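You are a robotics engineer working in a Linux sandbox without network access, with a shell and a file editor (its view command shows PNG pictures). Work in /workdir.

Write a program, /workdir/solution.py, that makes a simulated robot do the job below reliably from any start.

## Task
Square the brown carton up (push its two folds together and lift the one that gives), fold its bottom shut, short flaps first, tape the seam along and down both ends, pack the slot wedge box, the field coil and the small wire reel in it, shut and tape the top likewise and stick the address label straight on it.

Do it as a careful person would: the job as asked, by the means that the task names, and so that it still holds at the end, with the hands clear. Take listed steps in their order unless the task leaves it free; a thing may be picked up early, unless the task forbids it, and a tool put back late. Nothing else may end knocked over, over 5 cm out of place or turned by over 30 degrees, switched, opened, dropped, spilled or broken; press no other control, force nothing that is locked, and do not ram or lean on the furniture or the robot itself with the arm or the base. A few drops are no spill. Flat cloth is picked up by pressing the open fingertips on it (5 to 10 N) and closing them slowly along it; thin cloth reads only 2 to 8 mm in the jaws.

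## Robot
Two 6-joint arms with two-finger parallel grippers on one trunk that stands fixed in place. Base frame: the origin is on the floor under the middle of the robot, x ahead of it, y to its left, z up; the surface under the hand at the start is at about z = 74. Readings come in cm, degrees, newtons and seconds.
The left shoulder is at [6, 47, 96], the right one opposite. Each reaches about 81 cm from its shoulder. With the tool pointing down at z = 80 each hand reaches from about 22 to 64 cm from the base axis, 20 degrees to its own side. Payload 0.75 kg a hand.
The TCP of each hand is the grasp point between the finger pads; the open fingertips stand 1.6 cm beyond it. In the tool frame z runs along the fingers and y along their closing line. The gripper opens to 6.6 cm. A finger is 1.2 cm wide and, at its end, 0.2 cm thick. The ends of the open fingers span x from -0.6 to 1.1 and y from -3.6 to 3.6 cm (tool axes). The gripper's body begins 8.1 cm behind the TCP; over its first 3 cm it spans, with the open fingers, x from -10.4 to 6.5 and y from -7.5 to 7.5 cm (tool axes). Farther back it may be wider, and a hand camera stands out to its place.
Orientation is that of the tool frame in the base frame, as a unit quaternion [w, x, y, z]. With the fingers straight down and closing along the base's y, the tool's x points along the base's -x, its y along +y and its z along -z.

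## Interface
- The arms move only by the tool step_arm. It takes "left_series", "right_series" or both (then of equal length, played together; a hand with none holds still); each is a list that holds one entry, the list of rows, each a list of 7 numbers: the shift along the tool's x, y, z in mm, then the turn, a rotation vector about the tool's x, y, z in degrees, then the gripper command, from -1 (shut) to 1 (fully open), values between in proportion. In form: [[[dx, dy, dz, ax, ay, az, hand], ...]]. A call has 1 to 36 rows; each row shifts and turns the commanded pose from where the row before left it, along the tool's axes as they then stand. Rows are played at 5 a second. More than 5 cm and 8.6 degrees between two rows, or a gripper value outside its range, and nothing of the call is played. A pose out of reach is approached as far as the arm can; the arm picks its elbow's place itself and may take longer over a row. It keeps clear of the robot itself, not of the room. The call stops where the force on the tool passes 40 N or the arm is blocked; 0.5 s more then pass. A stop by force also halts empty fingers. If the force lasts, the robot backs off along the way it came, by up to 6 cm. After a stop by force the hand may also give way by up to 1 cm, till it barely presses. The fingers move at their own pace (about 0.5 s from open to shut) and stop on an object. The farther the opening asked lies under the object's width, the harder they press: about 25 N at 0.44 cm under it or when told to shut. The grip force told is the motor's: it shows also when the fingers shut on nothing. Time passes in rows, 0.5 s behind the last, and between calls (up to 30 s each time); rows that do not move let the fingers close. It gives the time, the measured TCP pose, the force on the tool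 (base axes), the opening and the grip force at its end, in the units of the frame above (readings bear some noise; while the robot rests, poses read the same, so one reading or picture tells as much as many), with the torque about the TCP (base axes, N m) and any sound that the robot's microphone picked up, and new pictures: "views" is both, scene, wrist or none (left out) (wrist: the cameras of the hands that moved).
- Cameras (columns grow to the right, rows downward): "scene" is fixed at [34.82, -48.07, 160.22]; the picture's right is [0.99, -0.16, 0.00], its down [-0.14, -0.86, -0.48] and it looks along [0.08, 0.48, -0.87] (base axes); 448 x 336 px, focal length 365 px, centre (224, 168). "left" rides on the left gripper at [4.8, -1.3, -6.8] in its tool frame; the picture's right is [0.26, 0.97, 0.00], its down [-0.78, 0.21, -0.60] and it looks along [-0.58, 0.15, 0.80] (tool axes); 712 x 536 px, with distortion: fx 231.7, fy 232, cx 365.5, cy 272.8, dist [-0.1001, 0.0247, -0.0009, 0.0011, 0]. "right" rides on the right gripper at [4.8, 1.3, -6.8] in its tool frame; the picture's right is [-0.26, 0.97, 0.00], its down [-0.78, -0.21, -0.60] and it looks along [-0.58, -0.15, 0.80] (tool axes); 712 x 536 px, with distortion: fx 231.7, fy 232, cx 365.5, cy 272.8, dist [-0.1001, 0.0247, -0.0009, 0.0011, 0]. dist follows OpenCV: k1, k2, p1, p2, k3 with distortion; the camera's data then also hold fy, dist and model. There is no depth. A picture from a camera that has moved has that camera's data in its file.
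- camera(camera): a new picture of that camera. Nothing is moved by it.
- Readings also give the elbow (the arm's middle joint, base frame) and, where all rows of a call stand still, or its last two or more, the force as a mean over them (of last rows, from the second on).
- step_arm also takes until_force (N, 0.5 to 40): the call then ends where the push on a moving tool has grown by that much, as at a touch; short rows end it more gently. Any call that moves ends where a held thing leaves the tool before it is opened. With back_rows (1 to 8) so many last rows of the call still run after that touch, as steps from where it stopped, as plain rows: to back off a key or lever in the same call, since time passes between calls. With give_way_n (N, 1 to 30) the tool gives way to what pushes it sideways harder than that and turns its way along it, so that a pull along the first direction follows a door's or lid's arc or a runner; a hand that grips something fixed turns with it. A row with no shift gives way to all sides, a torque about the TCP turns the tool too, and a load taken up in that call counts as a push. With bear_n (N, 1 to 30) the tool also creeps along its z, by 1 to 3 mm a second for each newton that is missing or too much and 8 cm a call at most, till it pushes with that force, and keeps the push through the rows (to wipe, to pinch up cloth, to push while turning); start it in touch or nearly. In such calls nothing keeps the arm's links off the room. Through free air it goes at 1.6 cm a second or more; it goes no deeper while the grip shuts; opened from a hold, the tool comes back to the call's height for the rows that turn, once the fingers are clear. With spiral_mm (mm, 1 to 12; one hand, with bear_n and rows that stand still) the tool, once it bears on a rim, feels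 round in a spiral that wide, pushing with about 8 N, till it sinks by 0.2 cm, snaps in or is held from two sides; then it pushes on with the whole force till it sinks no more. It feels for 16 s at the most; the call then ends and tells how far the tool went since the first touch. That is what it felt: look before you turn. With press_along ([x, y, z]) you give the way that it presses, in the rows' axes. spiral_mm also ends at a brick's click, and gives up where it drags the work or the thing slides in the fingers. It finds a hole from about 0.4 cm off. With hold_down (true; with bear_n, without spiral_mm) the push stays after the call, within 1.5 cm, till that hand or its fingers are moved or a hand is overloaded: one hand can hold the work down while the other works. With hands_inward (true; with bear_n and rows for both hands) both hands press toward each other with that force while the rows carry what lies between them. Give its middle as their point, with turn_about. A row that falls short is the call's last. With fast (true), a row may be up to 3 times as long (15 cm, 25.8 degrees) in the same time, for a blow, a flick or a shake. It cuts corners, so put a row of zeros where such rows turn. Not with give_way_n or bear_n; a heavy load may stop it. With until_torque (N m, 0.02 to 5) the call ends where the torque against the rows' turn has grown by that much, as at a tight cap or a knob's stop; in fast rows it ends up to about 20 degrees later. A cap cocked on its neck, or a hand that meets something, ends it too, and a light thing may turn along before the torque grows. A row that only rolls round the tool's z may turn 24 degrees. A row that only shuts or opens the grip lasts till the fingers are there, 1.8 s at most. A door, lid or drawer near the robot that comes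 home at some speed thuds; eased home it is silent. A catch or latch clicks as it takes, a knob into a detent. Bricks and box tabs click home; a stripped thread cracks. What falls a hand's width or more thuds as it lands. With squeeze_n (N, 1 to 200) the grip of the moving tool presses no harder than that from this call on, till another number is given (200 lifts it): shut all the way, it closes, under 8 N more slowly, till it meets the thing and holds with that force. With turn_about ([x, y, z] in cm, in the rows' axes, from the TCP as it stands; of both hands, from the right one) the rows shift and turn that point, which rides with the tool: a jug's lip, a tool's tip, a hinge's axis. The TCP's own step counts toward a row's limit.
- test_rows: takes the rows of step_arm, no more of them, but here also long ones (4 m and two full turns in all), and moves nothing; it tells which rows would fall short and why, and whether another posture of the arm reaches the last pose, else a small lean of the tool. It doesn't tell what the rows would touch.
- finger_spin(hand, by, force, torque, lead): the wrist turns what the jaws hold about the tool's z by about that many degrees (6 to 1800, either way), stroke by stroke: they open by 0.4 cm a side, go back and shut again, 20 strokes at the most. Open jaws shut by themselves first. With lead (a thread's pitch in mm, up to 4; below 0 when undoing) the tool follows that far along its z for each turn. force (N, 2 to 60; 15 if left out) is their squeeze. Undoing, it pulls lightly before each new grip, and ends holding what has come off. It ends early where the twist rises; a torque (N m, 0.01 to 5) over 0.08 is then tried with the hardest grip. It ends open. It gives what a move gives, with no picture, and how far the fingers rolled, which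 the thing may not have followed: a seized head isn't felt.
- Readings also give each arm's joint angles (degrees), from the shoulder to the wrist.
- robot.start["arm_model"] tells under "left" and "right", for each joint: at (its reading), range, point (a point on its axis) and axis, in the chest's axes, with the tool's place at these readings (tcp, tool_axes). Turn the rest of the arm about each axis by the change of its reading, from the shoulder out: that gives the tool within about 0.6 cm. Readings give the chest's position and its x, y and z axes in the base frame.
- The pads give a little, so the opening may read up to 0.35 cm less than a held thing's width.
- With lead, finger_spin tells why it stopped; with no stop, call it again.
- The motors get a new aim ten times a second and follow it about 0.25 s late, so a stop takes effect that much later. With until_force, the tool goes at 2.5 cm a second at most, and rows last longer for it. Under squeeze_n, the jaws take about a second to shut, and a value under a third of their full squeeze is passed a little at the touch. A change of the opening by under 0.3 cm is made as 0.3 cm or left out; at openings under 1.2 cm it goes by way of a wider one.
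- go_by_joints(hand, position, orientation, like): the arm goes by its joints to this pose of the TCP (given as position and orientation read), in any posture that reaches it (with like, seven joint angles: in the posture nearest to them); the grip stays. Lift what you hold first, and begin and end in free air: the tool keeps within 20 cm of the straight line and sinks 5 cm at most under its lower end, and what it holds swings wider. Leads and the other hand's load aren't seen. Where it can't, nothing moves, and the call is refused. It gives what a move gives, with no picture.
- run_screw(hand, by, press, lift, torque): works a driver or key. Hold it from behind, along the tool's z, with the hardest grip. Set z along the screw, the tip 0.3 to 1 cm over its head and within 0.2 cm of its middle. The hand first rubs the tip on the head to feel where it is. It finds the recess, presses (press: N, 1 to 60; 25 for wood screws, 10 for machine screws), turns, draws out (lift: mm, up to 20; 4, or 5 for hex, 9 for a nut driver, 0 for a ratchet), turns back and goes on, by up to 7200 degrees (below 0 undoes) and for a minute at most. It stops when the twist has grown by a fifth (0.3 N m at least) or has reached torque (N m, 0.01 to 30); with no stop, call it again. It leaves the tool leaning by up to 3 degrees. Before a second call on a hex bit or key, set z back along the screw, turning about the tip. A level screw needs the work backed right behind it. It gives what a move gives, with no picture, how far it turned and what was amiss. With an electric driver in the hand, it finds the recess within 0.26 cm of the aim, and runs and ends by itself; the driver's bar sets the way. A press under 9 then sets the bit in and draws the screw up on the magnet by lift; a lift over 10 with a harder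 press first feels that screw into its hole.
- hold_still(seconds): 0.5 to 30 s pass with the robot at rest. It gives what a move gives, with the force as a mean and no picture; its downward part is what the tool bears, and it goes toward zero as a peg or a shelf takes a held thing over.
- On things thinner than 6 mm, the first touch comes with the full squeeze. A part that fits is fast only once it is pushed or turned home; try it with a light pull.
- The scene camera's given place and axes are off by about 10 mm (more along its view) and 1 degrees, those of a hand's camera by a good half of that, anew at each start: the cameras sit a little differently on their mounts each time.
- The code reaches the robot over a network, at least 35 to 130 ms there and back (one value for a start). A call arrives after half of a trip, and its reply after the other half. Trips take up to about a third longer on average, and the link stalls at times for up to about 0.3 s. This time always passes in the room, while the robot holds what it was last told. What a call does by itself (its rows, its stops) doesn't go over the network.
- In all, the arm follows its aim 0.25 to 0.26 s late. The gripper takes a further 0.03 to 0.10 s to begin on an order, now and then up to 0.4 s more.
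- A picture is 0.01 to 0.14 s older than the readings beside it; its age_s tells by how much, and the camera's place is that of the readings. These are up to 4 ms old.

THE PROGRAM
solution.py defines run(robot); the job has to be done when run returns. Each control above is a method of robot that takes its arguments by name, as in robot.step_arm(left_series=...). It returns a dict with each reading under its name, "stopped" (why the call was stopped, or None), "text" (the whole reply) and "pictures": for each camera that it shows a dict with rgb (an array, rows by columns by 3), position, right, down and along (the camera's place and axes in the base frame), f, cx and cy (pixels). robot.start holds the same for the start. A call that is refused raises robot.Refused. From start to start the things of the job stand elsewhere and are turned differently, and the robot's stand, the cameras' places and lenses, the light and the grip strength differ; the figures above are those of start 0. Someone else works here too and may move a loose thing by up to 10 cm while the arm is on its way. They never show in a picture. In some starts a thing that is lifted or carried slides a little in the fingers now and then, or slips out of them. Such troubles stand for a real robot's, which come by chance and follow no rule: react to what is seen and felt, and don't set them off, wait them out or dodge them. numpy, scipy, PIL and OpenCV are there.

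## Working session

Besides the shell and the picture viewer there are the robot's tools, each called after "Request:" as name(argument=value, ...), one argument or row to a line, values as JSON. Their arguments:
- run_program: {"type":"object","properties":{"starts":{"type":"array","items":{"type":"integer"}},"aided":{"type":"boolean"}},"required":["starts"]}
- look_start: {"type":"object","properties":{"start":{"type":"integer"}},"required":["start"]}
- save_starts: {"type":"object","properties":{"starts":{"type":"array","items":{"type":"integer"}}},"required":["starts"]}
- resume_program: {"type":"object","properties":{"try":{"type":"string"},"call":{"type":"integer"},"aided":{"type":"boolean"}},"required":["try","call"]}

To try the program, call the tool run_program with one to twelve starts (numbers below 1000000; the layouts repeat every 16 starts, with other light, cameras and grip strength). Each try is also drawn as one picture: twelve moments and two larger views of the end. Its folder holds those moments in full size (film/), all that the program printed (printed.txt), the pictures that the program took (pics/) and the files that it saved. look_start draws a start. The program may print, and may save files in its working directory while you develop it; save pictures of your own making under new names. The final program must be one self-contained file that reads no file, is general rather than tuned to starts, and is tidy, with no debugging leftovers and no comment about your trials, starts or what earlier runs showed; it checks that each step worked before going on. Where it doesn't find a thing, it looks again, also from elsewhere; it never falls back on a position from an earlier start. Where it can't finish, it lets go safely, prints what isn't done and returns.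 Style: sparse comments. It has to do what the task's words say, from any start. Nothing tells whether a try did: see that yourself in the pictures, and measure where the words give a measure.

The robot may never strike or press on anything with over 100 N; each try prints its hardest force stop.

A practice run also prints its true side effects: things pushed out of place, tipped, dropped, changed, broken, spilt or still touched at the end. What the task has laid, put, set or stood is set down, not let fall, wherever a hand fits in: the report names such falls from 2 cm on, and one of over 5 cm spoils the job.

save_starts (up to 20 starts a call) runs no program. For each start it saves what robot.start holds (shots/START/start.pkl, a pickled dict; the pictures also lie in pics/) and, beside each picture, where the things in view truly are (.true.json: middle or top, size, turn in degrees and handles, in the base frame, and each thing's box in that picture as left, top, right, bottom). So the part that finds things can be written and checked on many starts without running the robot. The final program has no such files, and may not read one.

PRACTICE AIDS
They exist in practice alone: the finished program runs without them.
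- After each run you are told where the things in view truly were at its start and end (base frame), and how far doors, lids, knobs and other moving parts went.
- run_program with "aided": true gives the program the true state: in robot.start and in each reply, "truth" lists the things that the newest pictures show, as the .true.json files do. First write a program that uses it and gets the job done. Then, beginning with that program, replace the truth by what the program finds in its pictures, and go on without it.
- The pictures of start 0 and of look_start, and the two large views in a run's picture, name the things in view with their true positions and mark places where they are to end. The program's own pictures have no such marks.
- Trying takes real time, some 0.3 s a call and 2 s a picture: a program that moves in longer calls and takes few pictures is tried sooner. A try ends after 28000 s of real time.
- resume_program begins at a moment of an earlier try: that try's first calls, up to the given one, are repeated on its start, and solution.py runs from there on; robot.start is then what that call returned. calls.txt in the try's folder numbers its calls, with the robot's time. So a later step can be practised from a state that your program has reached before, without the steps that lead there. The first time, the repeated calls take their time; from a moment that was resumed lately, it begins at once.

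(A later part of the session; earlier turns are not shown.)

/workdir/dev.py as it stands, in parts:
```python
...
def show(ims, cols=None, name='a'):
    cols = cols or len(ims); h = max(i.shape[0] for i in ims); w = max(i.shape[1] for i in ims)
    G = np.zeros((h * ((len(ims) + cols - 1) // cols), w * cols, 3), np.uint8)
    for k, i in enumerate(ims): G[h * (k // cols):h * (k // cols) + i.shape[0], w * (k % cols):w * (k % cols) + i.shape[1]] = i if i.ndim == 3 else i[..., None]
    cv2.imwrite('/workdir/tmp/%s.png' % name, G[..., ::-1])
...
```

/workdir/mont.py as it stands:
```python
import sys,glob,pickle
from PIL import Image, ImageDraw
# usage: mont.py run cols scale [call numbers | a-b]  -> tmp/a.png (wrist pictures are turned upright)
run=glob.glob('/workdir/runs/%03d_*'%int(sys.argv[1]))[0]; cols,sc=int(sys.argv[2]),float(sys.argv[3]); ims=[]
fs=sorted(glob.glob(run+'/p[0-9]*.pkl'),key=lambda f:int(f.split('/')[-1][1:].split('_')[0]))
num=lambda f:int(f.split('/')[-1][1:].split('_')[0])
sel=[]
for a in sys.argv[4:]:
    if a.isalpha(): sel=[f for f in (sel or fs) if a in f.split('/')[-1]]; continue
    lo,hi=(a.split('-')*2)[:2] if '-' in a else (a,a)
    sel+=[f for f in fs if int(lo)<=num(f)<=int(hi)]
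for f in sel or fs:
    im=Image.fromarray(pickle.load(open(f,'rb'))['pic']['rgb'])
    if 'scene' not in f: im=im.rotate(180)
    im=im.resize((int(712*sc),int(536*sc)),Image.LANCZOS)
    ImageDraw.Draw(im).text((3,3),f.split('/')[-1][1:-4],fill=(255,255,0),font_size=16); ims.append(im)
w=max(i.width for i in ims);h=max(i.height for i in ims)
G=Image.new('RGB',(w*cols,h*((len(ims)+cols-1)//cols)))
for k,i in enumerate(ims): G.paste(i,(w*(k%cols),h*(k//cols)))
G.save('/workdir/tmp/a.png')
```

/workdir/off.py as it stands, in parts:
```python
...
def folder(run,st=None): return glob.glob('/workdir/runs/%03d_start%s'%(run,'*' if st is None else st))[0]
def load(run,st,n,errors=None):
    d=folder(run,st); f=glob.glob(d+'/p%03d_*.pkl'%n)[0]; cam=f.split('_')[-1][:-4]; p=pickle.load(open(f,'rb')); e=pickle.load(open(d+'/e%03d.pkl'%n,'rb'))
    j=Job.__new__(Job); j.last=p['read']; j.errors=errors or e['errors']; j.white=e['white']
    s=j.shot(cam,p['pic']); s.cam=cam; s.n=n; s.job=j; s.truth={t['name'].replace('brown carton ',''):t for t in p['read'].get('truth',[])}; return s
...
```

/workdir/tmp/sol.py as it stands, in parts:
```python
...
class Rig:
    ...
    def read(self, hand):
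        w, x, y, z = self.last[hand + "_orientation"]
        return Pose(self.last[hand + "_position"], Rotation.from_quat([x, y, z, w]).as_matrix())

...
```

View /workdir/tmp/a.png

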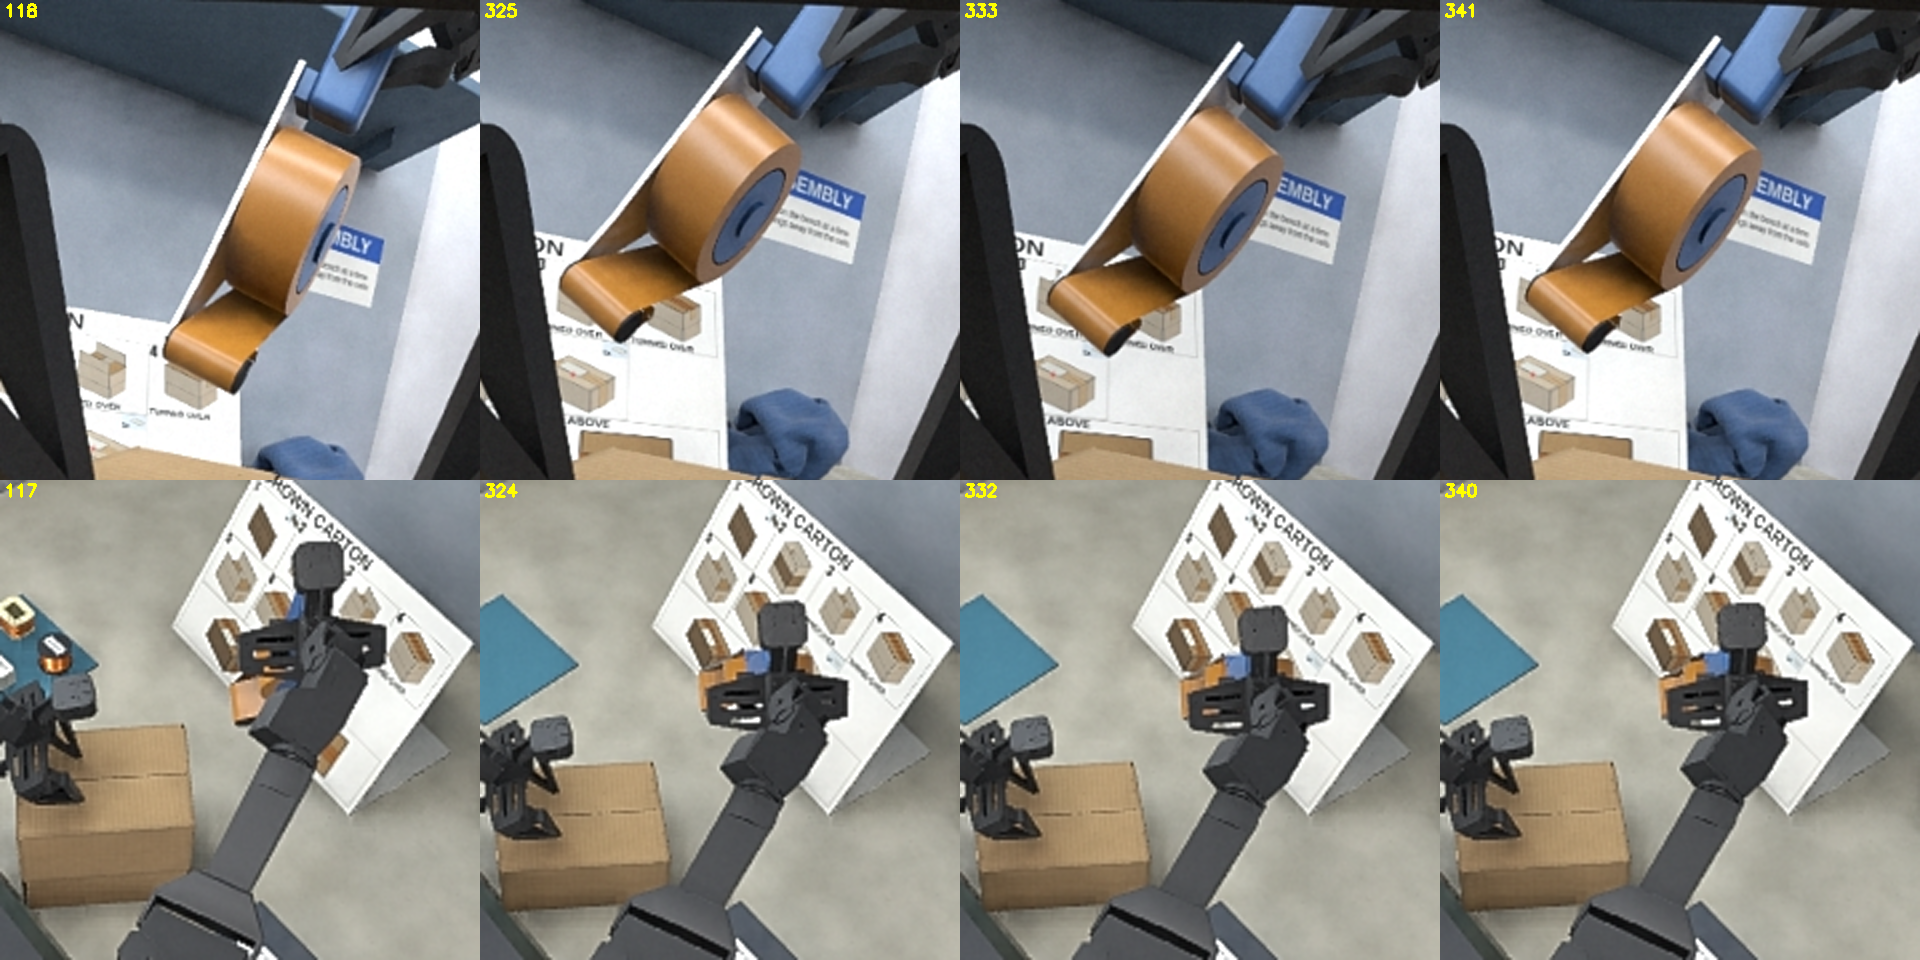

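```bash
cd /workdir && python3 - <<'EOF'
from off import *
import json
ims=[]
for st in range(68,80):
    d=folder(88,st)+'/pics/'
    for f in sorted(glob.glob(d+'*_left.json')):
        j=json.load(open(f)); n=int(os.path.basename(f)[:3])
        if 88<j['position'][2]<98 and j['position'][0]<36 and j['along'][0]>0.3 and n>280 and abs(j['position'][1])<12 and glob.glob(d+'%03d_right.json'%(n+1)):
            r=json.load(open(d+'%03d_right.json'%(n+1)))
            print(st,n,j['position'],r['position'],r['along'],r['right'])
            im=cv2.imread(f[:-4]+'png')[::-1,::-1,::-1]; im=cv2.resize(np.ascontiguousarray(im[0:240,230:470]),(330,330)); cv2.putText(im,'%d %d'%(st,n),(4,16),0,.55,(255,255,0),2); ims.append(im)
show(ims,6)
EOF
grep -h -A12 "~ start" runs/087_start57/log.txt | cut -c1-250 | sed 's/~ \([a-z]*\) \(#[0-9]*\).*lag/~ \1 \2 lag/' | head -60
```

```text
68 302 [25.0, -1.16, 89.31] [46.85, -23.3, 108.67] [0.6689, 0.7406, -0.0637] [-0.7244, 0.6687, 0.1673]
69 301 [25.9, 0.04, 88.97] [46.77, -23.42, 108.83] [0.6959, 0.7176, -0.0236] [-0.7036, 0.6881, 0.1777]
70 304 [24.41, -0.61, 88.92] [46.66, -23.34, 109.19] [0.7063, 0.7079, -0.0016] [-0.6822, 0.6814, 0.2653]
71 298 [25.17, -0.23, 88.94] [47.03, -22.83, 108.91] [0.6561, 0.7546, 0.0094] [-0.7455, 0.6463, 0.1624]
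72 347 [21.14, -7.6, 88.86] [40.38, -34.34, 109.74] [0.7568, 0.6522, 0.0438] [-0.6438, 0.7323, 0.2218]
72 358 [21.14, -7.59, 88.86] [40.65, -34.1, 111.9] [0.6751, 0.6369, -0.3724] [-0.6202, 0.7632, 0.1812]
73 305 [24.18, -0.75, 89.16] [46.25, -23.29, 108.39] [0.6841, 0.7279, -0.0461] [-0.7105, 0.6794, 0.1832]
74 325 [25.16, 0.08, 88.98] [47.06, -22.27, 109.1] [0.7248, 0.6882, -0.0323] [-0.6471, 0.6961, 0.3108]
74 333 [25.16, 0.09, 88.97] [47.15, -22.55, 108.57] [0.7198, 0.6937, -0.0251] [-0.6553, 0.691, 0.3052]
74 341 [25.16, 0.1, 88.97] [47.12, -22.29, 108.89] [0.722, 0.6913, -0.0292] [-0.6523, 0.6941, 0.3046]
75 364 [25.02, -1.53, 89.1] [48.21, -23.26, 108.83] [0.6599, 0.7514, -0.0054] [-0.7447, 0.6549, 0.129]
75 417 [25.02, -1.62, 89.11] [48.26, -23.15, 108.61] [0.6625, 0.749, -0.0137] [-0.7414, 0.6582, 0.1306]
76 292 [25.47, -0.35, 88.97] [47.38, -24.04, 108.74] [0.6457, 0.7633, -0.0229] [-0.7518, 0.6406, 0.1559]
77 299 [25.39, -0.64, 89.13] [47.32, -24.14, 109.42] [0.7337, 0.6778, 0.0485] [-0.6657, 0.7025, 0.2518]
78 301 [25.27, -1.65, 88.8] [47.7, -23.59, 108.68] [0.6982, 0.7151, -0.0352] [-0.688, 0.6837, 0.2434]
79 298 [23.95, -2.08, 89.19] [47.51, -23.87, 109.25] [0.6708, 0.7416, 0.0017] [-0.73, 0.66, 0.1776]
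   ~ start #112 lag [-0.2 0.2 -0.5] [0.0 0.0 0.0] ROLLER read [-18.1 -6.5 5.3] true [-18.1 -6.8 5.9] tq -0.3
#113 mv t=156.1 | R[50.9 -13.3 106.1] F[19 12 0] w2.2
#114 mv t=157.0 | R[50.8 -13.2 106.4] F[10 6 -6] w2.2
#115 mv t=158.6 | R[48.2 -11.1 108.6] F[1 -4 -10] w2.3 heard: rip
   ~ wall #116 lag [-0.2 0.2 -0.5] [0.8 -1.0 0.1] ROLLER read [-10.6 -0.4 -3.5] true [-12.3 -0.7 -3.4] tq 0.9
#117 mv t=160.2 | R[47.2 -10.3 112.9] F[-13 -11 -12] w2.2
#118 mv t=162.2 | R[46.8 -10.5 114.9] F[18 14 6] w2.2
#119 mv t=163.2 | R[46.3 -10.3 112.9] F[16 11 8] w2.2 heard: snap, rip
   ~ landed #120 lag [-0.2 0.2 -0.5] [0.2 -0.3 0.4] ROLLER read [-8.5 0.0 0.8] true [-8.4 -0.2 1.0] tq -0.4
#121 mv t=165.5 | R[41.1 -7.4 113.3] F[11 10 8] w2.2 heard: rip
   ~ bear #122 lag [-0.2 0.2 -0.5] [-0.1 0.2 0.3] ROLLER read [-4.3 0.1 0.9] true [-4.2 -0.0 1.0] tq -0.3
#123 mv t=168.6 | L[36.5 8.3 98.2] F[6 -12 -0] w6.6
#124 mv t=174.0 | L[42.0 3.4 96.6] F[-15 13 -2] w6.6
--
   ~ start #171 lag [0.3 0.1 -0.4] [0.0 0.0 0.0] ROLLER read [-17.9 -7.2 5.5] true [-17.8 -7.2 6.1] tq -0.1
#172 mv t=252.2 | R[51.0 -13.0 106.1] F[19 12 1] w2.2
#173 mv t=253.1 | R[50.8 -13.2 106.4] F[6 4 -9] w2.2
#174 mv t=254.7 | R[48.1 -11.1 108.7] F[-5 -7 -11] w2.3
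   ~ wall #175 lag [0.4 0.1 -0.4] [0.8 -0.9 0.1] ROLLER read [-10.5 -0.3 -3.4] true [-12.3 -0.5 -3.2] tq 0.9
#176 mv t=256.3 | R[46.9 -10.1 112.8] F[-14 -10 -14] w2.2 heard: rip
#177 mv t=258.3 | R[46.8 -10.4 115.0] F[19 16 7] w2.2
#178 mv t=259.4 | R[46.3 -10.3 112.9] F[18 14 8] w2.2 heard: rip
   ~ landed #179 lag [0.4 0.1 -0.4] [0.1 -0.2 0.5] ROLLER read [-8.4 0.1 0.8] true [-8.2 -0.3 1.1] tq -0.3
#180 mv t=261.6 | R[41.1 -7.5 113.2] F[12 12 8] w2.2 heard: rip
   ~ bear #181 lag [0.3 0.1 -0.5] [-0.2 0.3 0.4] ROLLER read [-4.3 0.1 0.8] true [-4.2 -0.3 1.0] tq -0.2
#182 mv t=264.7 | L[36.6 8.4 97.6] F[7 -11 -0] w6.6
#183 mv t=270.1 | L[42.1 3.5 96.7] F[-15 12 -2] w6.6
--
   ~ start #358 lag [-0.2 0.1 -0.6] [0.0 0.0 0.0] ROLLER read [-18.4 -7.6 4.9] true [-18.1 -7.4 5.5] tq -0.1
#359 mv t=539.7 | R[49.9 -15.2 100.1] F[1 0 1] w2.2
#360 mv t=540.5 | R[49.7 -15.3 99.4] F[1 0 2] w2.2
#361 mv t=542.2 | R[46.8 -12.8 100.7] F[6 -1 -11] w2.3 heard: rip
   ~ wall #362 lag [-0.2 0.1 -0.5] [1.1 -1.1 0.8] ROLLER read [-10.3 -0.0 -4.2] true [-12.0 0.0 -3.8] tq 1.0
#363 mv t=543.8 | R[47.0 -12.8 104.0] F[6 -0 -12] w2.3 heard: rip
#364 mv t=545.9 | R[45.7 -12.2 106.9] F[17 12 1] w2.2
#365 mv t=546.9 | R[45.3 -12.3 105.7] F[12 8 6] w2.2 heard: rip
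   ~ landed #366 lag [-0.2 0.1 -0.5] [0.1 -0.0 0.3] ROLLER read [-8.4 0.2 0.9] true [-8.0 0.6 1.2] tq -0.2
#367 mv t=549.1 | R[40.4 -9.0 106.1] F[9 9 7] w2.2 heard: rip
   ~ bear #368 lag [-0.2 0.1 -0.5] [-0.3 0.2 0.2] ROLLER read [-4.3 0.0 1.0] true [-4.0 0.1 1.2] tq -0.2
#369 mv t=552.2 | L[36.3 6.8 90.3] F[6 -11 -4] w6.6
#370 mv t=557.7 | L[41.8 1.6 89.4] F[-15 12 -1] w6.6
```

View /workdir/tmp/a.png

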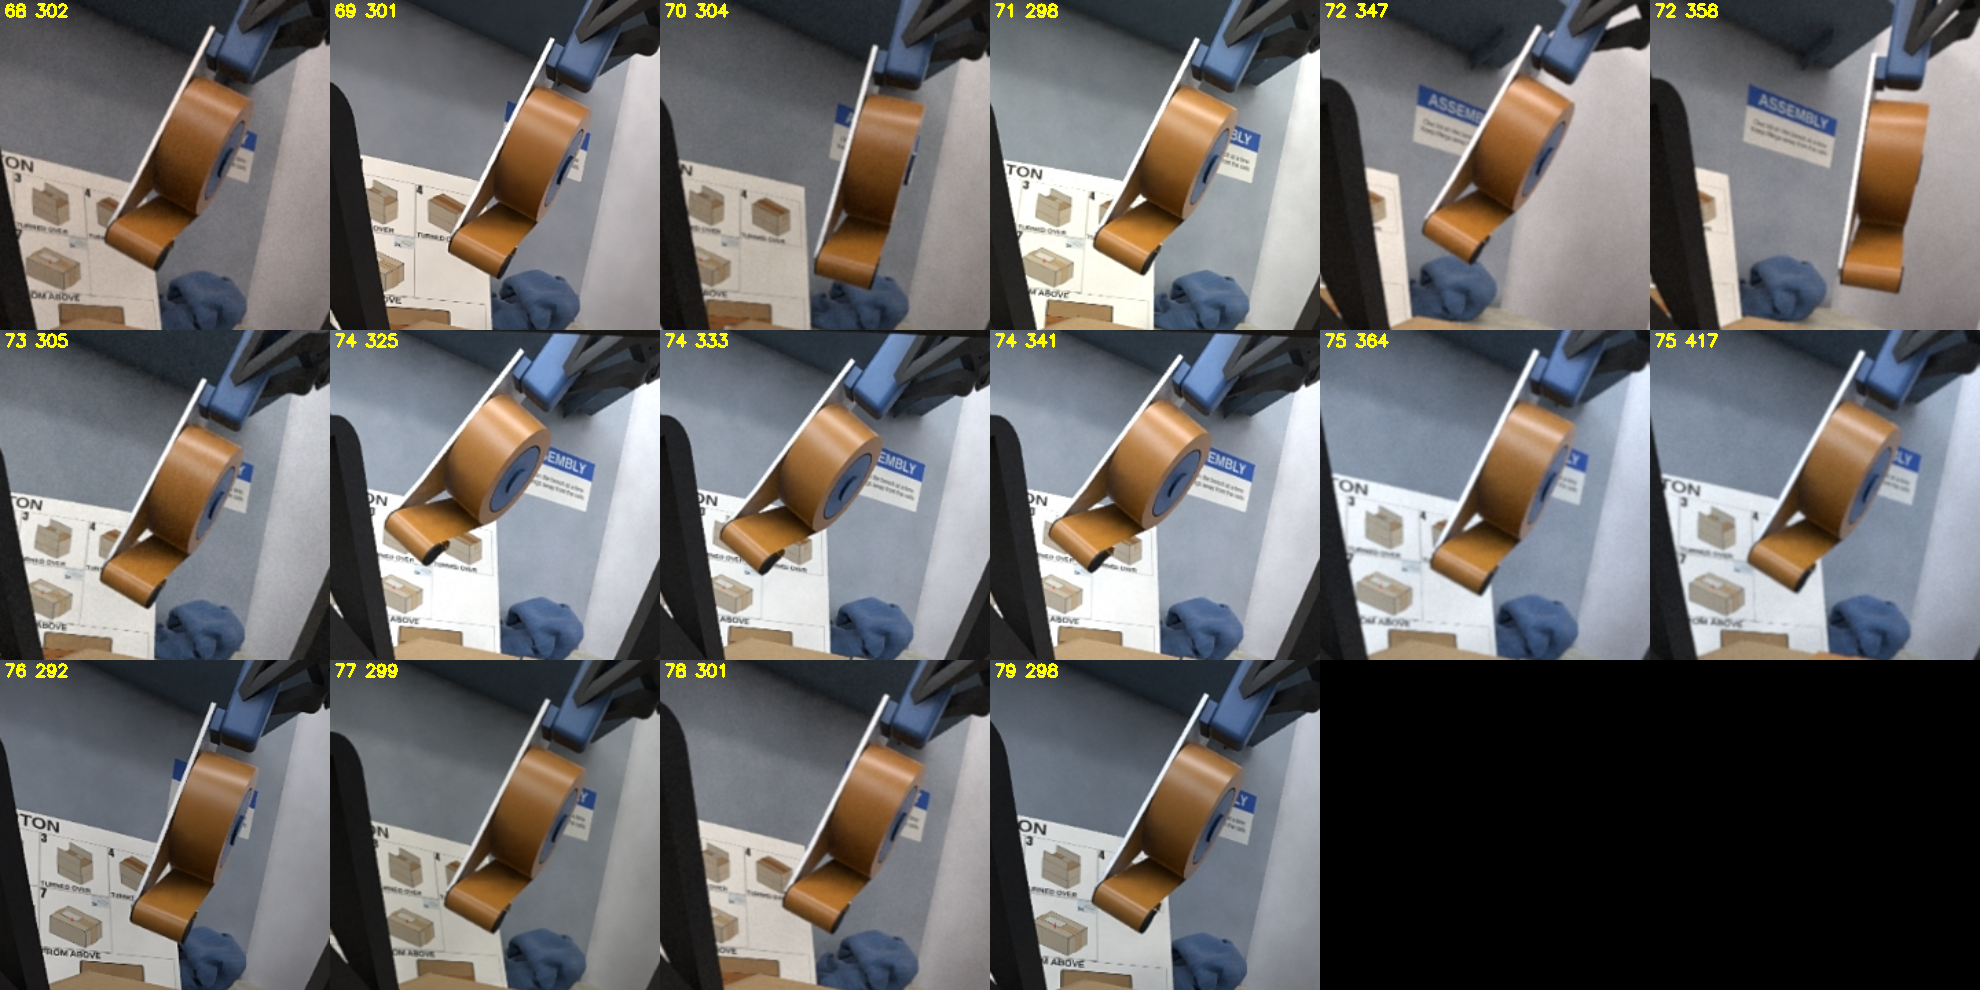

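```bash
cd /workdir && python3 - <<'EOF'
from off import *
d=folder(88,72)+'/pics/'
def g(n,box=None):
    f=glob.glob(d+'%03d_*.png'%n)[0]; im=cv2.imread(f)[...,::-1]; im=im if im.shape[1]<700 else im[::-1,::-1]
    if box: im=im[box[1]:box[3],box[0]:box[2]]
    im=cv2.resize(np.ascontiguousarray(im),(480,400),interpolation=cv2.INTER_CUBIC); cv2.putText(im,str(n),(4,16),0,.55,(255,255,0),2); return im
show([g(n,(190,90,350,230)) for n in (227,236,245,254,263,283)]+[g(n) for n in (228,273,274,284,290,305)],4)
EOF
grep -h "~ release" runs/087_start*/log.txt | sed 's/.*GOODS//' | awk 'NR%3==0' | cut -c1-120;  grep -h "~ release" runs/082_start*/log.txt | sed 's/.*GOODS//' | grep -E "small \[-?[0-9.]+ -?[0-9]\.[0-9] " | cut -c1-120
```

```text
 field [-2.7 3.7 2.2]/9 small [-1.4 -3.2 3.9]/18
 field [-2.9 3.9 2.2]/10 small [-1.7 -3.0 3.7]/18
 slot  [1.3 2.8 4.0]/89 field [-4.3 4.6 3.6]/6 small [6.8 -35.4 2.4]/0
 slot  [2.5 2.5 2.1]/3 field [8.6 -43.3 2.1]/0 small [3.5 -35.1 2.4]/0
 slot  [2.8 2.7 2.1]/3 field [10.4 -44.8 2.1]/0 small [6.5 -35.9 2.4]/0
 slot  [2.8 2.8 2.1]/4 field [10.4 -44.7 2.1]/0 small [6.7 -35.7 2.4]/0
 slot  [2.5 2.4 2.1]/4 field [13.9 -44.2 2.1]/0 small [6.3 -38.1 2.4]/0
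 slot  [2.8 2.5 2.1]/4 field [8.3 -44.8 2.1]/0 small [5.4 -35.4 2.4]/0
 slot  [2.5 2.0 2.4]/4 field [7.3 -42.9 2.1]/0 small [3.8 -33.8 2.4]/0
 slot  [2.5 2.5 2.7]/4 field [9.1 -45.4 2.1]/0 small [3.5 -37.3 2.4]/0
 slot  [2.6 2.8 2.2]/4 field [10.4 -42.4 2.1]/0 small [5.3 -34.0 2.4]/0
 slot  [2.6 2.3 2.1]/4 field [6.8 -44.6 2.1]/0 small [2.4 -35.9 2.4]/0
 slot  [2.6 2.8 2.1]/8 field [-2.9 3.8 2.2]/10 small [-1.4 -3.1 3.6]/18
 slot  [2.8 2.3 2.1]/8 field [-3.0 3.6 2.2]/10 small [-1.6 -3.1 3.9]/20
 slot  [2.8 2.1 2.1]/8 field [-2.6 4.2 2.2]/8 small [-1.8 -3.3 3.6]/18
 slot  [2.5 2.7 2.1]/7 field [-3.3 3.7 2.2]/0 small [-1.8 -3.3 3.1]/18
 slot  [2.4 1.1 2.0]/7 field [-2.9 4.0 2.2]/9 small [-2.2 -4.1 4.6]/40
 slot  [2.8 2.9 2.1]/9 field [-2.8 3.7 2.2]/10 small [-1.5 -3.2 3.8]/19
 slot  [3.2 2.0 2.1]/0 field [-2.7 3.7 2.2]/9 small [-1.5 -3.3 3.6]/17
 slot  [2.6 2.0 2.1]/8 field [-2.9 3.4 2.2]/10 small [-1.5 -3.9 3.3]/18
 slot  [1.5 -3.2 2.0]/6 field [-3.0 -4.7 2.2]/5 small [-2.1 -3.5 5.9]/14
 slot  [1.5 -3.2 2.0]/6 field [-3.1 -4.8 2.2]/5 small [-1.8 -2.5 5.7]/14
 slot  [1.6 -3.2 2.0]/6 field [-2.9 -4.7 2.2]/7 small [-1.7 -3.5 5.9]/14
 slot  [4.1 -3.0 2.1]/0 field [-0.8 -4.8 2.0]/4 small [-1.9 -2.0 5.7]/21
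 slot  [4.1 -3.0 2.1]/0 field [-0.9 -4.8 2.2]/0 small [-2.2 -1.9 5.7]/22
 slot  [4.1 -3.0 2.1]/0 field [-0.9 -4.7 2.3]/3 small [-2.1 -4.1 6.5]/24
```

View /workdir/tmp/a.png

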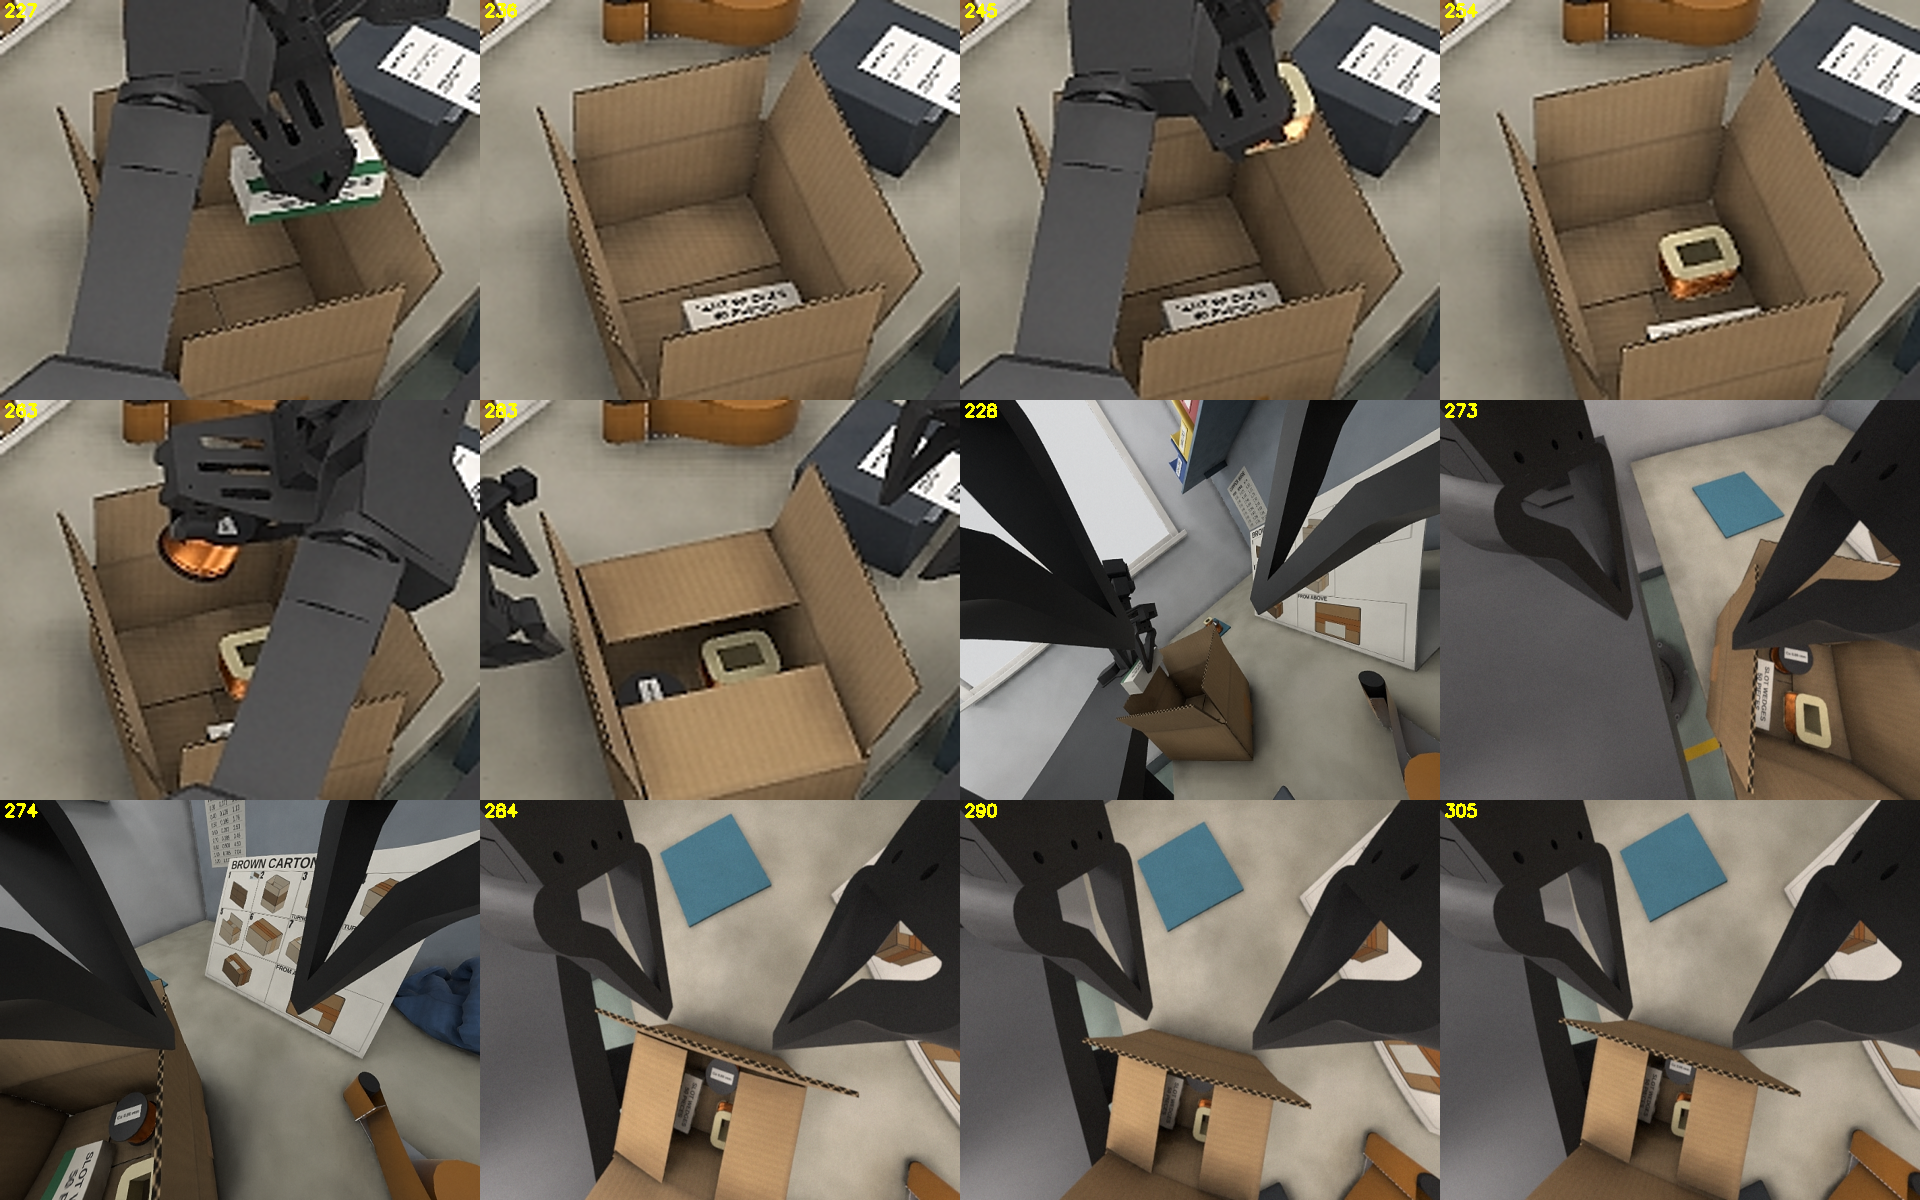

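```bash
cd /workdir; cat e083.py | head -60; grep -h -B4 -A1 "~ creased" runs/087_start5[45]/log.txt | cut -c1-200
```

```text
from harness import *
class E(Dev):
    @property
    def top(s): return Pose((39.5,-4.5,75.25),rot(Z,147))
    def true_top(s): return s.top
    def peel_label(self):
        self.k=k=int(abs(self.robot.start['left_position'][0]*100+self.robot.start['right_position'][1]*100))
        self.h=h=(-0.3,-0.3,0.5)[k%3]; self.order=(k//3)%3; print('VARIANT h',h,'order',self.order)
        def grip():
            turn = np.clip(-5 - 0.4 * self.feeder[2], -18, 0)
            return placed(self.feeder, LABEL_HEIGHT) @ self.label_grip(51, turn, 1.7)+h*Z
        def see():
            self.feeder = self.look("the label", ["right"], LABEL_HEIGHT, feeder, self.feeder, (3, 3, 10), 11, cell=0.7)
        for attempt in attempts("the label could not be taken", 2):
            self.overlook(vec(*self.feeder[:2], LABEL_HEIGHT - 6), ["right"], 70)
            see()
            self.approach(lambda: dict(right=grip().back(3) + 8 * Z), see, grip_for(3.6+max(h,0)*1.6))
            self.go(right=grip().back(3), tol=0.3)
            self.go(right=grip(), speed=4)
            self.note("pinch", "right")
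            self.move(right=-1, rest=3)
            self.note("shut", "right")
            peeling = grip() - placed(self.feeder).R[:, 0]
            self.go(right=[peeling + 2.5 * Z, peeling + 6 * Z, grip() + 14 * Z], speed=6)
            laid = self.top @ LABEL_PLACE
            self.overlook(laid.p+4*Z, ["left"], -50)
            self.travel(right=laid @ self.label_grip(35) + 11 * Z)
            seen = self.see_label_in_hand()
            if seen is not None: return seen
    def label(self):
        def dab(along, height, force=0, across=0):
            return (self.top @ tip_at(LABEL_PLACE.p + (along, across, height), downward(X, 12, -28))).pushing(-force * Z)
        seen, laid = self.peel_label(), self.top @ LABEL_PLACE
        end = seen @ vec(-3.4, 0, 0)
        hand = self.at("right").turned(Z, wrap(heading(laid.R[:, 0]) - heading(seen.R[:, 0])), end) + (laid @ vec(-3.4, 0, 0) - end)
        self.go(right=hand + 8 * Z, tol=0.3)
        self.move(right=hand + 0.8 * Z, speed=4)
        self.travel(left=dab(-1.8, 9), grip=grip_for(2.5))
        self.go(left=dab(-1.8, 3), tol=0.3)
        self.move(left=[dab(-1.8, 0.3, 3), dab(-1.8, 0, 12)], speed=4)
        self.note("pressed", "scene", "left")
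        self.move(right=grip_for(1.4), rest=2)
        tip, back = hand @ TIP, self.top.R[:, 0]
        def out(cm,pitch,up=.8,yaw=0,roll=0,w=1.4):
            p=hand.turned(hand.R[:,2],roll,tip).turned(laid.R[:, 1], pitch, tip).turned(Z,yaw,tip) + cm * back + up * Z
            n=p.R[:,1]*np.sign(p.R[2,1])
            return (p+n*(w-1.4)/2,grip_for(w))
        def free(tag):
            lag=(self.aim('right')@TIP-self.at('right')@TIP)@back
            self.note('done','scene','right'); print('LAG',tag,'%.2f'%lag,'w %.2f'%self.width('right')); return lag<.7
        self.move(right=[out(1,1),out(2.2,2.5),out(3.5,4)], speed=3)
        ok=free('slide')
        if not ok:
            self.move(right=out(.3,0),speed=4)
            self.go(left=[dab(-1.8,2),dab(-4,2,0,-6)]); self.move(left=[dab(-4,0.3,3,-6),dab(-4,0,14,-6)],speed=4)
            ways=dict(pitch=[out(.3,0,w=2),out(.5,15,w=3),out(.8,30,w=3),out(2,35,w=3),out(3.5,35,w=3)],
                      yaw=[out(.8,0,yaw=0),out(1,0,yaw=25),out(2,0,yaw=25),out(3.5,0,yaw=15)],
                      roll=[out(.8,0,w=2),out(1,0,roll=25,up=1,w=2),out(1.5,0,roll=-25,up=1,w=2),out(3.5,0,w=2)])
            for name in (list(ways)*2)[self.order:][:3]:
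                self.move(right=ways[name],speed=3,spin=20)
   ~ in #77 lebf=119.7 ribf=119.7 | carton [31.6 -12.2 86.6] yaw -32 tilt 90 lag [0.3 0.2 -0.5] [-0.2 0.2 -0.3] 
#78 mv t=101.2 | L[27.9 -1.3 89.5] F[10 -20 0] w3.9 | R[43.2 -10.3 90.0] F[-8 -6 2] w4.0
#79 mv t=102.6 | L[27.3 -1.0 89.4] F[-2 2 -1] w2.2 | R[44.0 -10.9 90.1] F[-10 -9 -2] w2.2 stopped in row 2 (right hand): the held thing left the tool; the commanded pose is now the measured one
#80 mv t=103.6 | L[26.9 -0.9 89.3] F[6 -17 2] w1.0 | R[44.6 -11.2 90.0] F[8 8 6] w1.1
   ~ creased #81 lebf=168.2 ribf=166.3 | carton [31.6 -12.1 86.6] yaw -31 tilt 90 lag [0.2 0.3 0.2] [-0.3 0.1 -0.0] 
#82 mv t=105.2 | L[28.5 -1.5 89.5] F[-7 15 -0] w6.6 | R[42.7 -10.1 90.1] F[13 13 -1] w6.6
--
   ~ in #292 batf=-11.5 frtf=-11.7 letf=104 ritf=120.4 | carton [38.8 0.8 79.2] yaw -34 tilt 90 lag [-0.2 0.4 -1.8] [-0.3 0.2 -0.3] 
#293 mv t=410.3 | L[27.8 -1.8 83.9] F[1 -2 1] w5.5 | R[42.1 -10.8 82.7] F[-6 -5 -0] w4.0 stopped in row 2 (right hand): the held thing left the tool; the commanded pose is now the measured one
#294 mv t=411.7 | L[27.7 -1.8 83.9] F[7 -14 20] w5.5 | R[42.7 -11.3 82.7] F[-2 -2 3] w2.4
#295 mv t=413.6 | L[27.5 -1.5 84.0] F[1 -2 1] w5.3 | R[43.0 -11.5 82.8] F[-4 -4 -1] w0.9 stopped in row 2 (right hand): the held thing left the tool; the commanded pose is now the measured one
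   ~ creased #296 batf=-11.5 frtf=-11.7 letf=104.6 ritf=169.2 | carton [38.6 0.9 79.2] yaw -35 tilt 90 lag [0.0 0.0 0.0] [0.0 0.0 0.0] 
#297 mv t=415.2 | L[27.9 -2.0 83.7] F[-9 16 18] w6.5 | R[41.5 -10.5 82.7] F[13 13 -4] w6.6
--
   ~ in #77 lebf=123.5 ribf=118.4 | carton [31.8 -12.1 86.6] yaw -32 tilt 90 lag [0.2 0.3 -0.5] [-0.4 0.2 -0.3] 
#78 mv t=104.5 | L[28.7 0.2 89.5] F[4 -7 3] w3.9 | R[43.3 -9.3 90.0] F[7 7 3] w3.9 stopped in row 2 (right hand): the held thing left the tool; the commanded pose is now the measured one
#79 mv t=106.1 | L[27.9 0.4 89.4] F[-3 7 -2] w2.2 | R[44.0 -9.9 90.0] F[5 6 2] w2.2 stopped in row 3 (right hand): the held thing left the tool; the commanded pose is now the measured one
#80 mv t=108.2 | L[27.6 0.9 89.3] F[-2 5 0] w1.3 | R[44.4 -10.3 90.1] F[4 6 3] w1.3 stopped in row 2 (right hand): the held thing left the tool; the commanded pose is now the measured one
   ~ creased #81 lebf=165.6 ribf=161.2 | carton [31.5 -11.9 86.6] yaw -33 tilt 90 lag [0.0 0.0 0.0] [0.0 0.0 0.0] 
#82 mv t=109.8 | L[29.0 -0.1 89.4] F[-7 14 -0] w6.6 | R[43.0 -9.3 90.0] F[5 6 -2] w6.6
--
   ~ in #265 frtf=-15.3 letf=119.9 ritf=119.4 | carton [38.9 1.1 79.2] yaw -31 tilt 90 lag [0.1 0.2 -0.5] [-0.4 0.2 -0.4] 
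#266 mv t=383.7 | L[28.1 -0.1 82.2] F[2 -2 0] w4.0 | R[42.7 -9.7 82.7] F[2 2 1] w3.9 stopped in row 2 (right hand): the held thing left the tool; the commanded pose is now the measured one
#267 mv t=385.2 | L[27.4 0.3 81.9] F[-3 4 -0] w2.2 | R[43.2 -10.3 82.7] F[2 2 1] w2.2 stopped in row 2 (right hand): the held thing left the tool; the commanded pose is now the measured one
#268 mv t=387.1 | L[26.7 0.4 81.9] F[-2 5 -0] w0.9 | R[43.8 -10.7 82.7] F[2 0 1] w0.9 stopped in row 2 (right hand): the held thing left the tool; the commanded pose is now the measured one
   ~ creased #269 batf=-15.9 letf=170.9 ritf=169.4 | carton [38.8 0.9 79.2] yaw -32 tilt 90 lag [0.0 0.0 0.0] [0.0 0.0 0.0] 
#270 mv t=388.6 | L[28.5 -0.3 82.1] F[-7 13 3] w6.6 | R[41.8 -9.4 82.7] F[14 13 -3] w6.6
--
   ~ in #282 batf=-15.9 frtf=-14.3 letf=121.6 ritf=119.3 | carton [38.8 0.9 79.2] yaw -32 tilt 90 lag [-0.2 -0.0 -0.3] [0.1 0.1 -0.1] 
#283 mv t=403.0 | L[27.9 -0.0 82.0] F[6 -14 -4] w4.0 | R[42.4 -9.9 82.5] F[-12 -10 2] w4.0
#284 mv t=404.4 | L[27.3 0.2 82.0] F[-2 6 -2] w2.2 | R[43.1 -10.5 82.5] F[-2 -2 -0] w2.3 stopped in row 2 (left hand): the held thing left the tool; the commanded pose is now the measured one
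#285 mv t=405.9 | L[26.9 0.4 82.0] F[0 -1 0] w1.0 | R[43.7 -11.0 82.6] F[2 1 -0] w1.1 stopped in row 2 (left hand): the held thing left the tool; the commanded pose is now the measured one
   ~ creased #286 batf=-15.9 frtf=-14.3 letf=170 ritf=166.4 | carton [38.8 0.6 79.3] yaw -32 tilt 90 lag [0.0 0.0 0.0] [0.0 0.0 0.0] 
#287 mv t=407.5 | L[28.5 -0.3 82.1] F[-5 9 2] w6.6 | R[41.8 -9.5 82.6] F[13 14 -3] w6.6
```

```bash
cd /workdir && grep -h -E "other arm|robot's body|out of reach" runs/087_start*/log.txt runs/082_start*/log.txt | sed -E 's/^#([0-9]+).*(left|right) hand out of reach.*\(row [0-9]+: ([^;]*);.*/\2 \3/' | sort | uniq -c; for d in runs/087_start* ; do awk -v d=$d '/>> /{s=$2} /out of reach/{if(s!="label2") print d,s,substr($0,1,260)}' $d/log.txt; done; cat dev.py | head -80
```

```text
      1 #365 mv t=530.8 | R[29.3 -8.1 85.5] F[-2 5 1] w1.4 stopped in row 4 (right hand): the force on the tool passed its limit at 40 N (the readings are from after the stop) (hand on the other arm); the comm
      1 #366 mv t=532.9 | R[28.1 -16.2 92.6] F[-9 -12 12] w1.3 the left wrist leant on something, up to 12 N stopped in row 8 (right hand): the force on the tool passed its limit at 40 N (the readings are from after the stop) (hand on the other arm); the comm
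      1 #367 mv t=534.6 | L[34.2 -10.8 93.4] F[-10 14 -2] w2.5 stopped in row 5 (left hand): the force on the tool passed its limit at 40 N (the readings are from after the stop) (hand on the other arm); the comma
      1 #369 mv t=560.2 | R[30.0 -5.5 86.0] F[-1 5 0] w1.2 stopped in row 4 (right hand): the force on the tool passed its limit at 40 N (the readings are from after the stop) (hand on the other arm); the comm
      1 #372 mv t=542.8 | L[34.0 -4.7 93.0] F[0 -0 2] w2.5 stopped in row 3 (left hand): the force on the tool passed its limit at 40 N (the readings are from after the stop) (hand on the other arm); the comma
      1 #373 mv t=530.4 | R[30.1 -7.0 86.0] F[-3 -8 -0] w1.4 stopped in row 4 (right hand): the force on the tool passed its limit at 40 N (the readings are from after the stop) (hand on the other arm); the comm
      1 left the arm can't take that pose from this posture
     48 left the arm would meet the other arm
     23 right the arm would meet the other arm
      2 right the arm would meet the robot's body
runs/087_start54 pack2 #272 mv t=383.6 | L[35.7 -4.8 80.2] F[3 -8 0] w5.8 left hand out of reach, approached as far as the arm can: row 1 (row 1: the arm can't take that pose from this posture; short by 0.0 cm and 4.0 degree
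"""Development harness: logging, checkpoints."""
import sys, os, pickle, time, glob
sys.path.insert(0, '/workdir')
import numpy as np
from core import *
np.set_printoptions(precision=1, suppress=True, linewidth=200)
STD = ('stops so far','clock','left_','right_','chest','right joints','left joints')
def f1(v): return '[' + ' '.join('%.1f' % x for x in v) + ']'

class Spy:
    def __init__(s, robot, n0=0):
        s._r = robot; s.n = n0; s.start = robot.start; s.Refused = robot.Refused; s.rig = None; s.truth = {}
        s.quiet = False; s.npic = 0; s.log = []
        s._truth(robot.start)
    def _truth(s, r):
        s.fresh = {t['name'].replace('brown carton ', ''): t for t in r.get('truth', [])}
        s.truth.update(s.fresh)
    def __getattr__(s, name):
        fn = getattr(s._r, name)
        def w(**kw):
            r = fn(**kw); s.n += 1
            s.reads = {**s.__dict__.get('reads', {}), **{k: v for k, v in r.items() if k not in ('pictures', 'text')}}
            if r.get('pictures'):
                s._truth(r)
                for c, p in r['pictures'].items():
                    pickle.dump(dict(pic=p, read=s.reads), open('p%03d_%s.pkl' % (s.n, c), 'wb'))
            hs = [h for h in HANDS if h + '_series' in kw or kw.get('hand') == h]
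            extra = [l for l in r['text'].split('\n') if not l.startswith(STD)]
            out = '#%d %s t=%s' % (s.n, name.replace('step_arm', 'mv'), r.get('clock'))
            if name == 'camera': out += ' ' + kw['camera']; extra = []
            for h in hs:
                out += ' | %s%s F[%.0f %.0f %.0f] w%.1f' % (h[0].upper(), f1(r[h + '_position']), *r[h + '_wrist_force'], r[h + '_gripper_width'])
            extra = [e[:150] for e in extra if not e.startswith('pictures')]
            if (not s.quiet and name != 'camera') or extra: print(out, *extra, flush=True)
            return r
        return w
    def angles(s):
        return ' '.join('%s=%.4g' % (''.join(w[0] if i else w[:2] for i, w in enumerate(k.split())), t['now']) for k, t in sorted(s.fresh.items()) if 'now' in t and abs(t['now']) > 2.5 and (abs(t['now'] - 90) > 2.7 or 'top' in k)) + ' | ' + ' '.join('%s %s yaw %.0f tilt %.0f' % (k[-6:], f1(t['centre']), t['yaw'], t['tilt']) for k, t in s.fresh.items() if k in ('brown carton', 'blue tape gun'))

def begin(robot, resume=None):
    """resume=(run folder prefix, checkpoint name)"""
    if resume is None:
        spy = Spy(robot); rig = Rig(spy); rig.mem = {}
    else:
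        d = pickle.load(open(glob.glob('/workdir/runs/%s*/ck_%s.pkl' % resume)[0], 'rb'))
        spy = Spy(robot, d['n']); rig = Rig.__new__(Rig); rig.__dict__.update(d['rig']); rig.robot = spy
        rig.__dict__.setdefault('load',{h:None for h in HANDS})
        spy.truth = {**d['truth'], **spy.truth}
    return rig, spy

def ck(rig, name):
    d = {k: v for k, v in rig.__dict__.items() if k != 'robot'}
    d['last'] = {k: v for k, v in d['last'].items() if k != 'pictures'}
    pickle.dump(dict(n=rig.robot.n, rig=d, truth=rig.robot.truth), open('ck_%s.pkl' % name, 'wb'))
    print('== checkpoint', name, 'call', rig.robot.n, flush=True)

def err(rig, h):
    a, m = rig.aim[h], rig.at(h)
    return '%s err %s %s q %s' % (h, f1(m.p - a.p), f1(rotvec(m.R @ a.R.T)), np.round(rig.joints(h)))

def look(rig, *cams):
    for c in cams or ('scene',): rig.picture(c)
    print('   #%d' % rig.robot.n, rig.robot.angles(), flush=True)

def loadpic(run, n):
    f = glob.glob('/workdir/runs/%03d_*/p%03d_*.pkl' % (run, n))[0]
    d = pickle.load(open(f, 'rb')); return View(d['pic']), d['read']
def readpose(r, h):
    w, x, y, z = r[h + '_orientation']; return Pose(r[h + '_position'], Rotation.from_quat([x, y, z, w]).as_matrix())
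def plane(view, o, a, b, ra, rb, sc, gamma=1, step=2):
    """picture resampled on the plane o + a*s + b*t, with a grid"""
    S, T = np.meshgrid(np.arange(ra[0], ra[1], 1 / sc), np.arange(rb[0], rb[1], 1 / sc))
    im = view.sample(o + S[..., None] * a + T[..., None] * b)
    im = np.ascontiguousarray((255 * (im / 255.) ** gamma).astype(np.uint8))
    ov = im.copy()
    for s in range(int(np.ceil(ra[0] / step)) * step, int(ra[1]), step):
        x = int((s - ra[0]) * sc); cv2.line(ov, (x, 0), (x, 9999), (0, 255, 0), 1); cv2.putText(im, str(s), (x + 2, 12), 0, .4, (255, 255, 0))
    for t in range(int(np.ceil(rb[0] / step)) * step, int(rb[1]), step):
        y = int((t - rb[0]) * sc); cv2.line(ov, (0, y), (9999, y), (0, 255, 0), 1); cv2.putText(im, str(t), (0, y - 2), 0, .4, (255, 255, 0))
    return np.where(ov.sum(2, keepdims=True) == 255, (im * .7 + ov * .3), im).astype(np.uint8)
```

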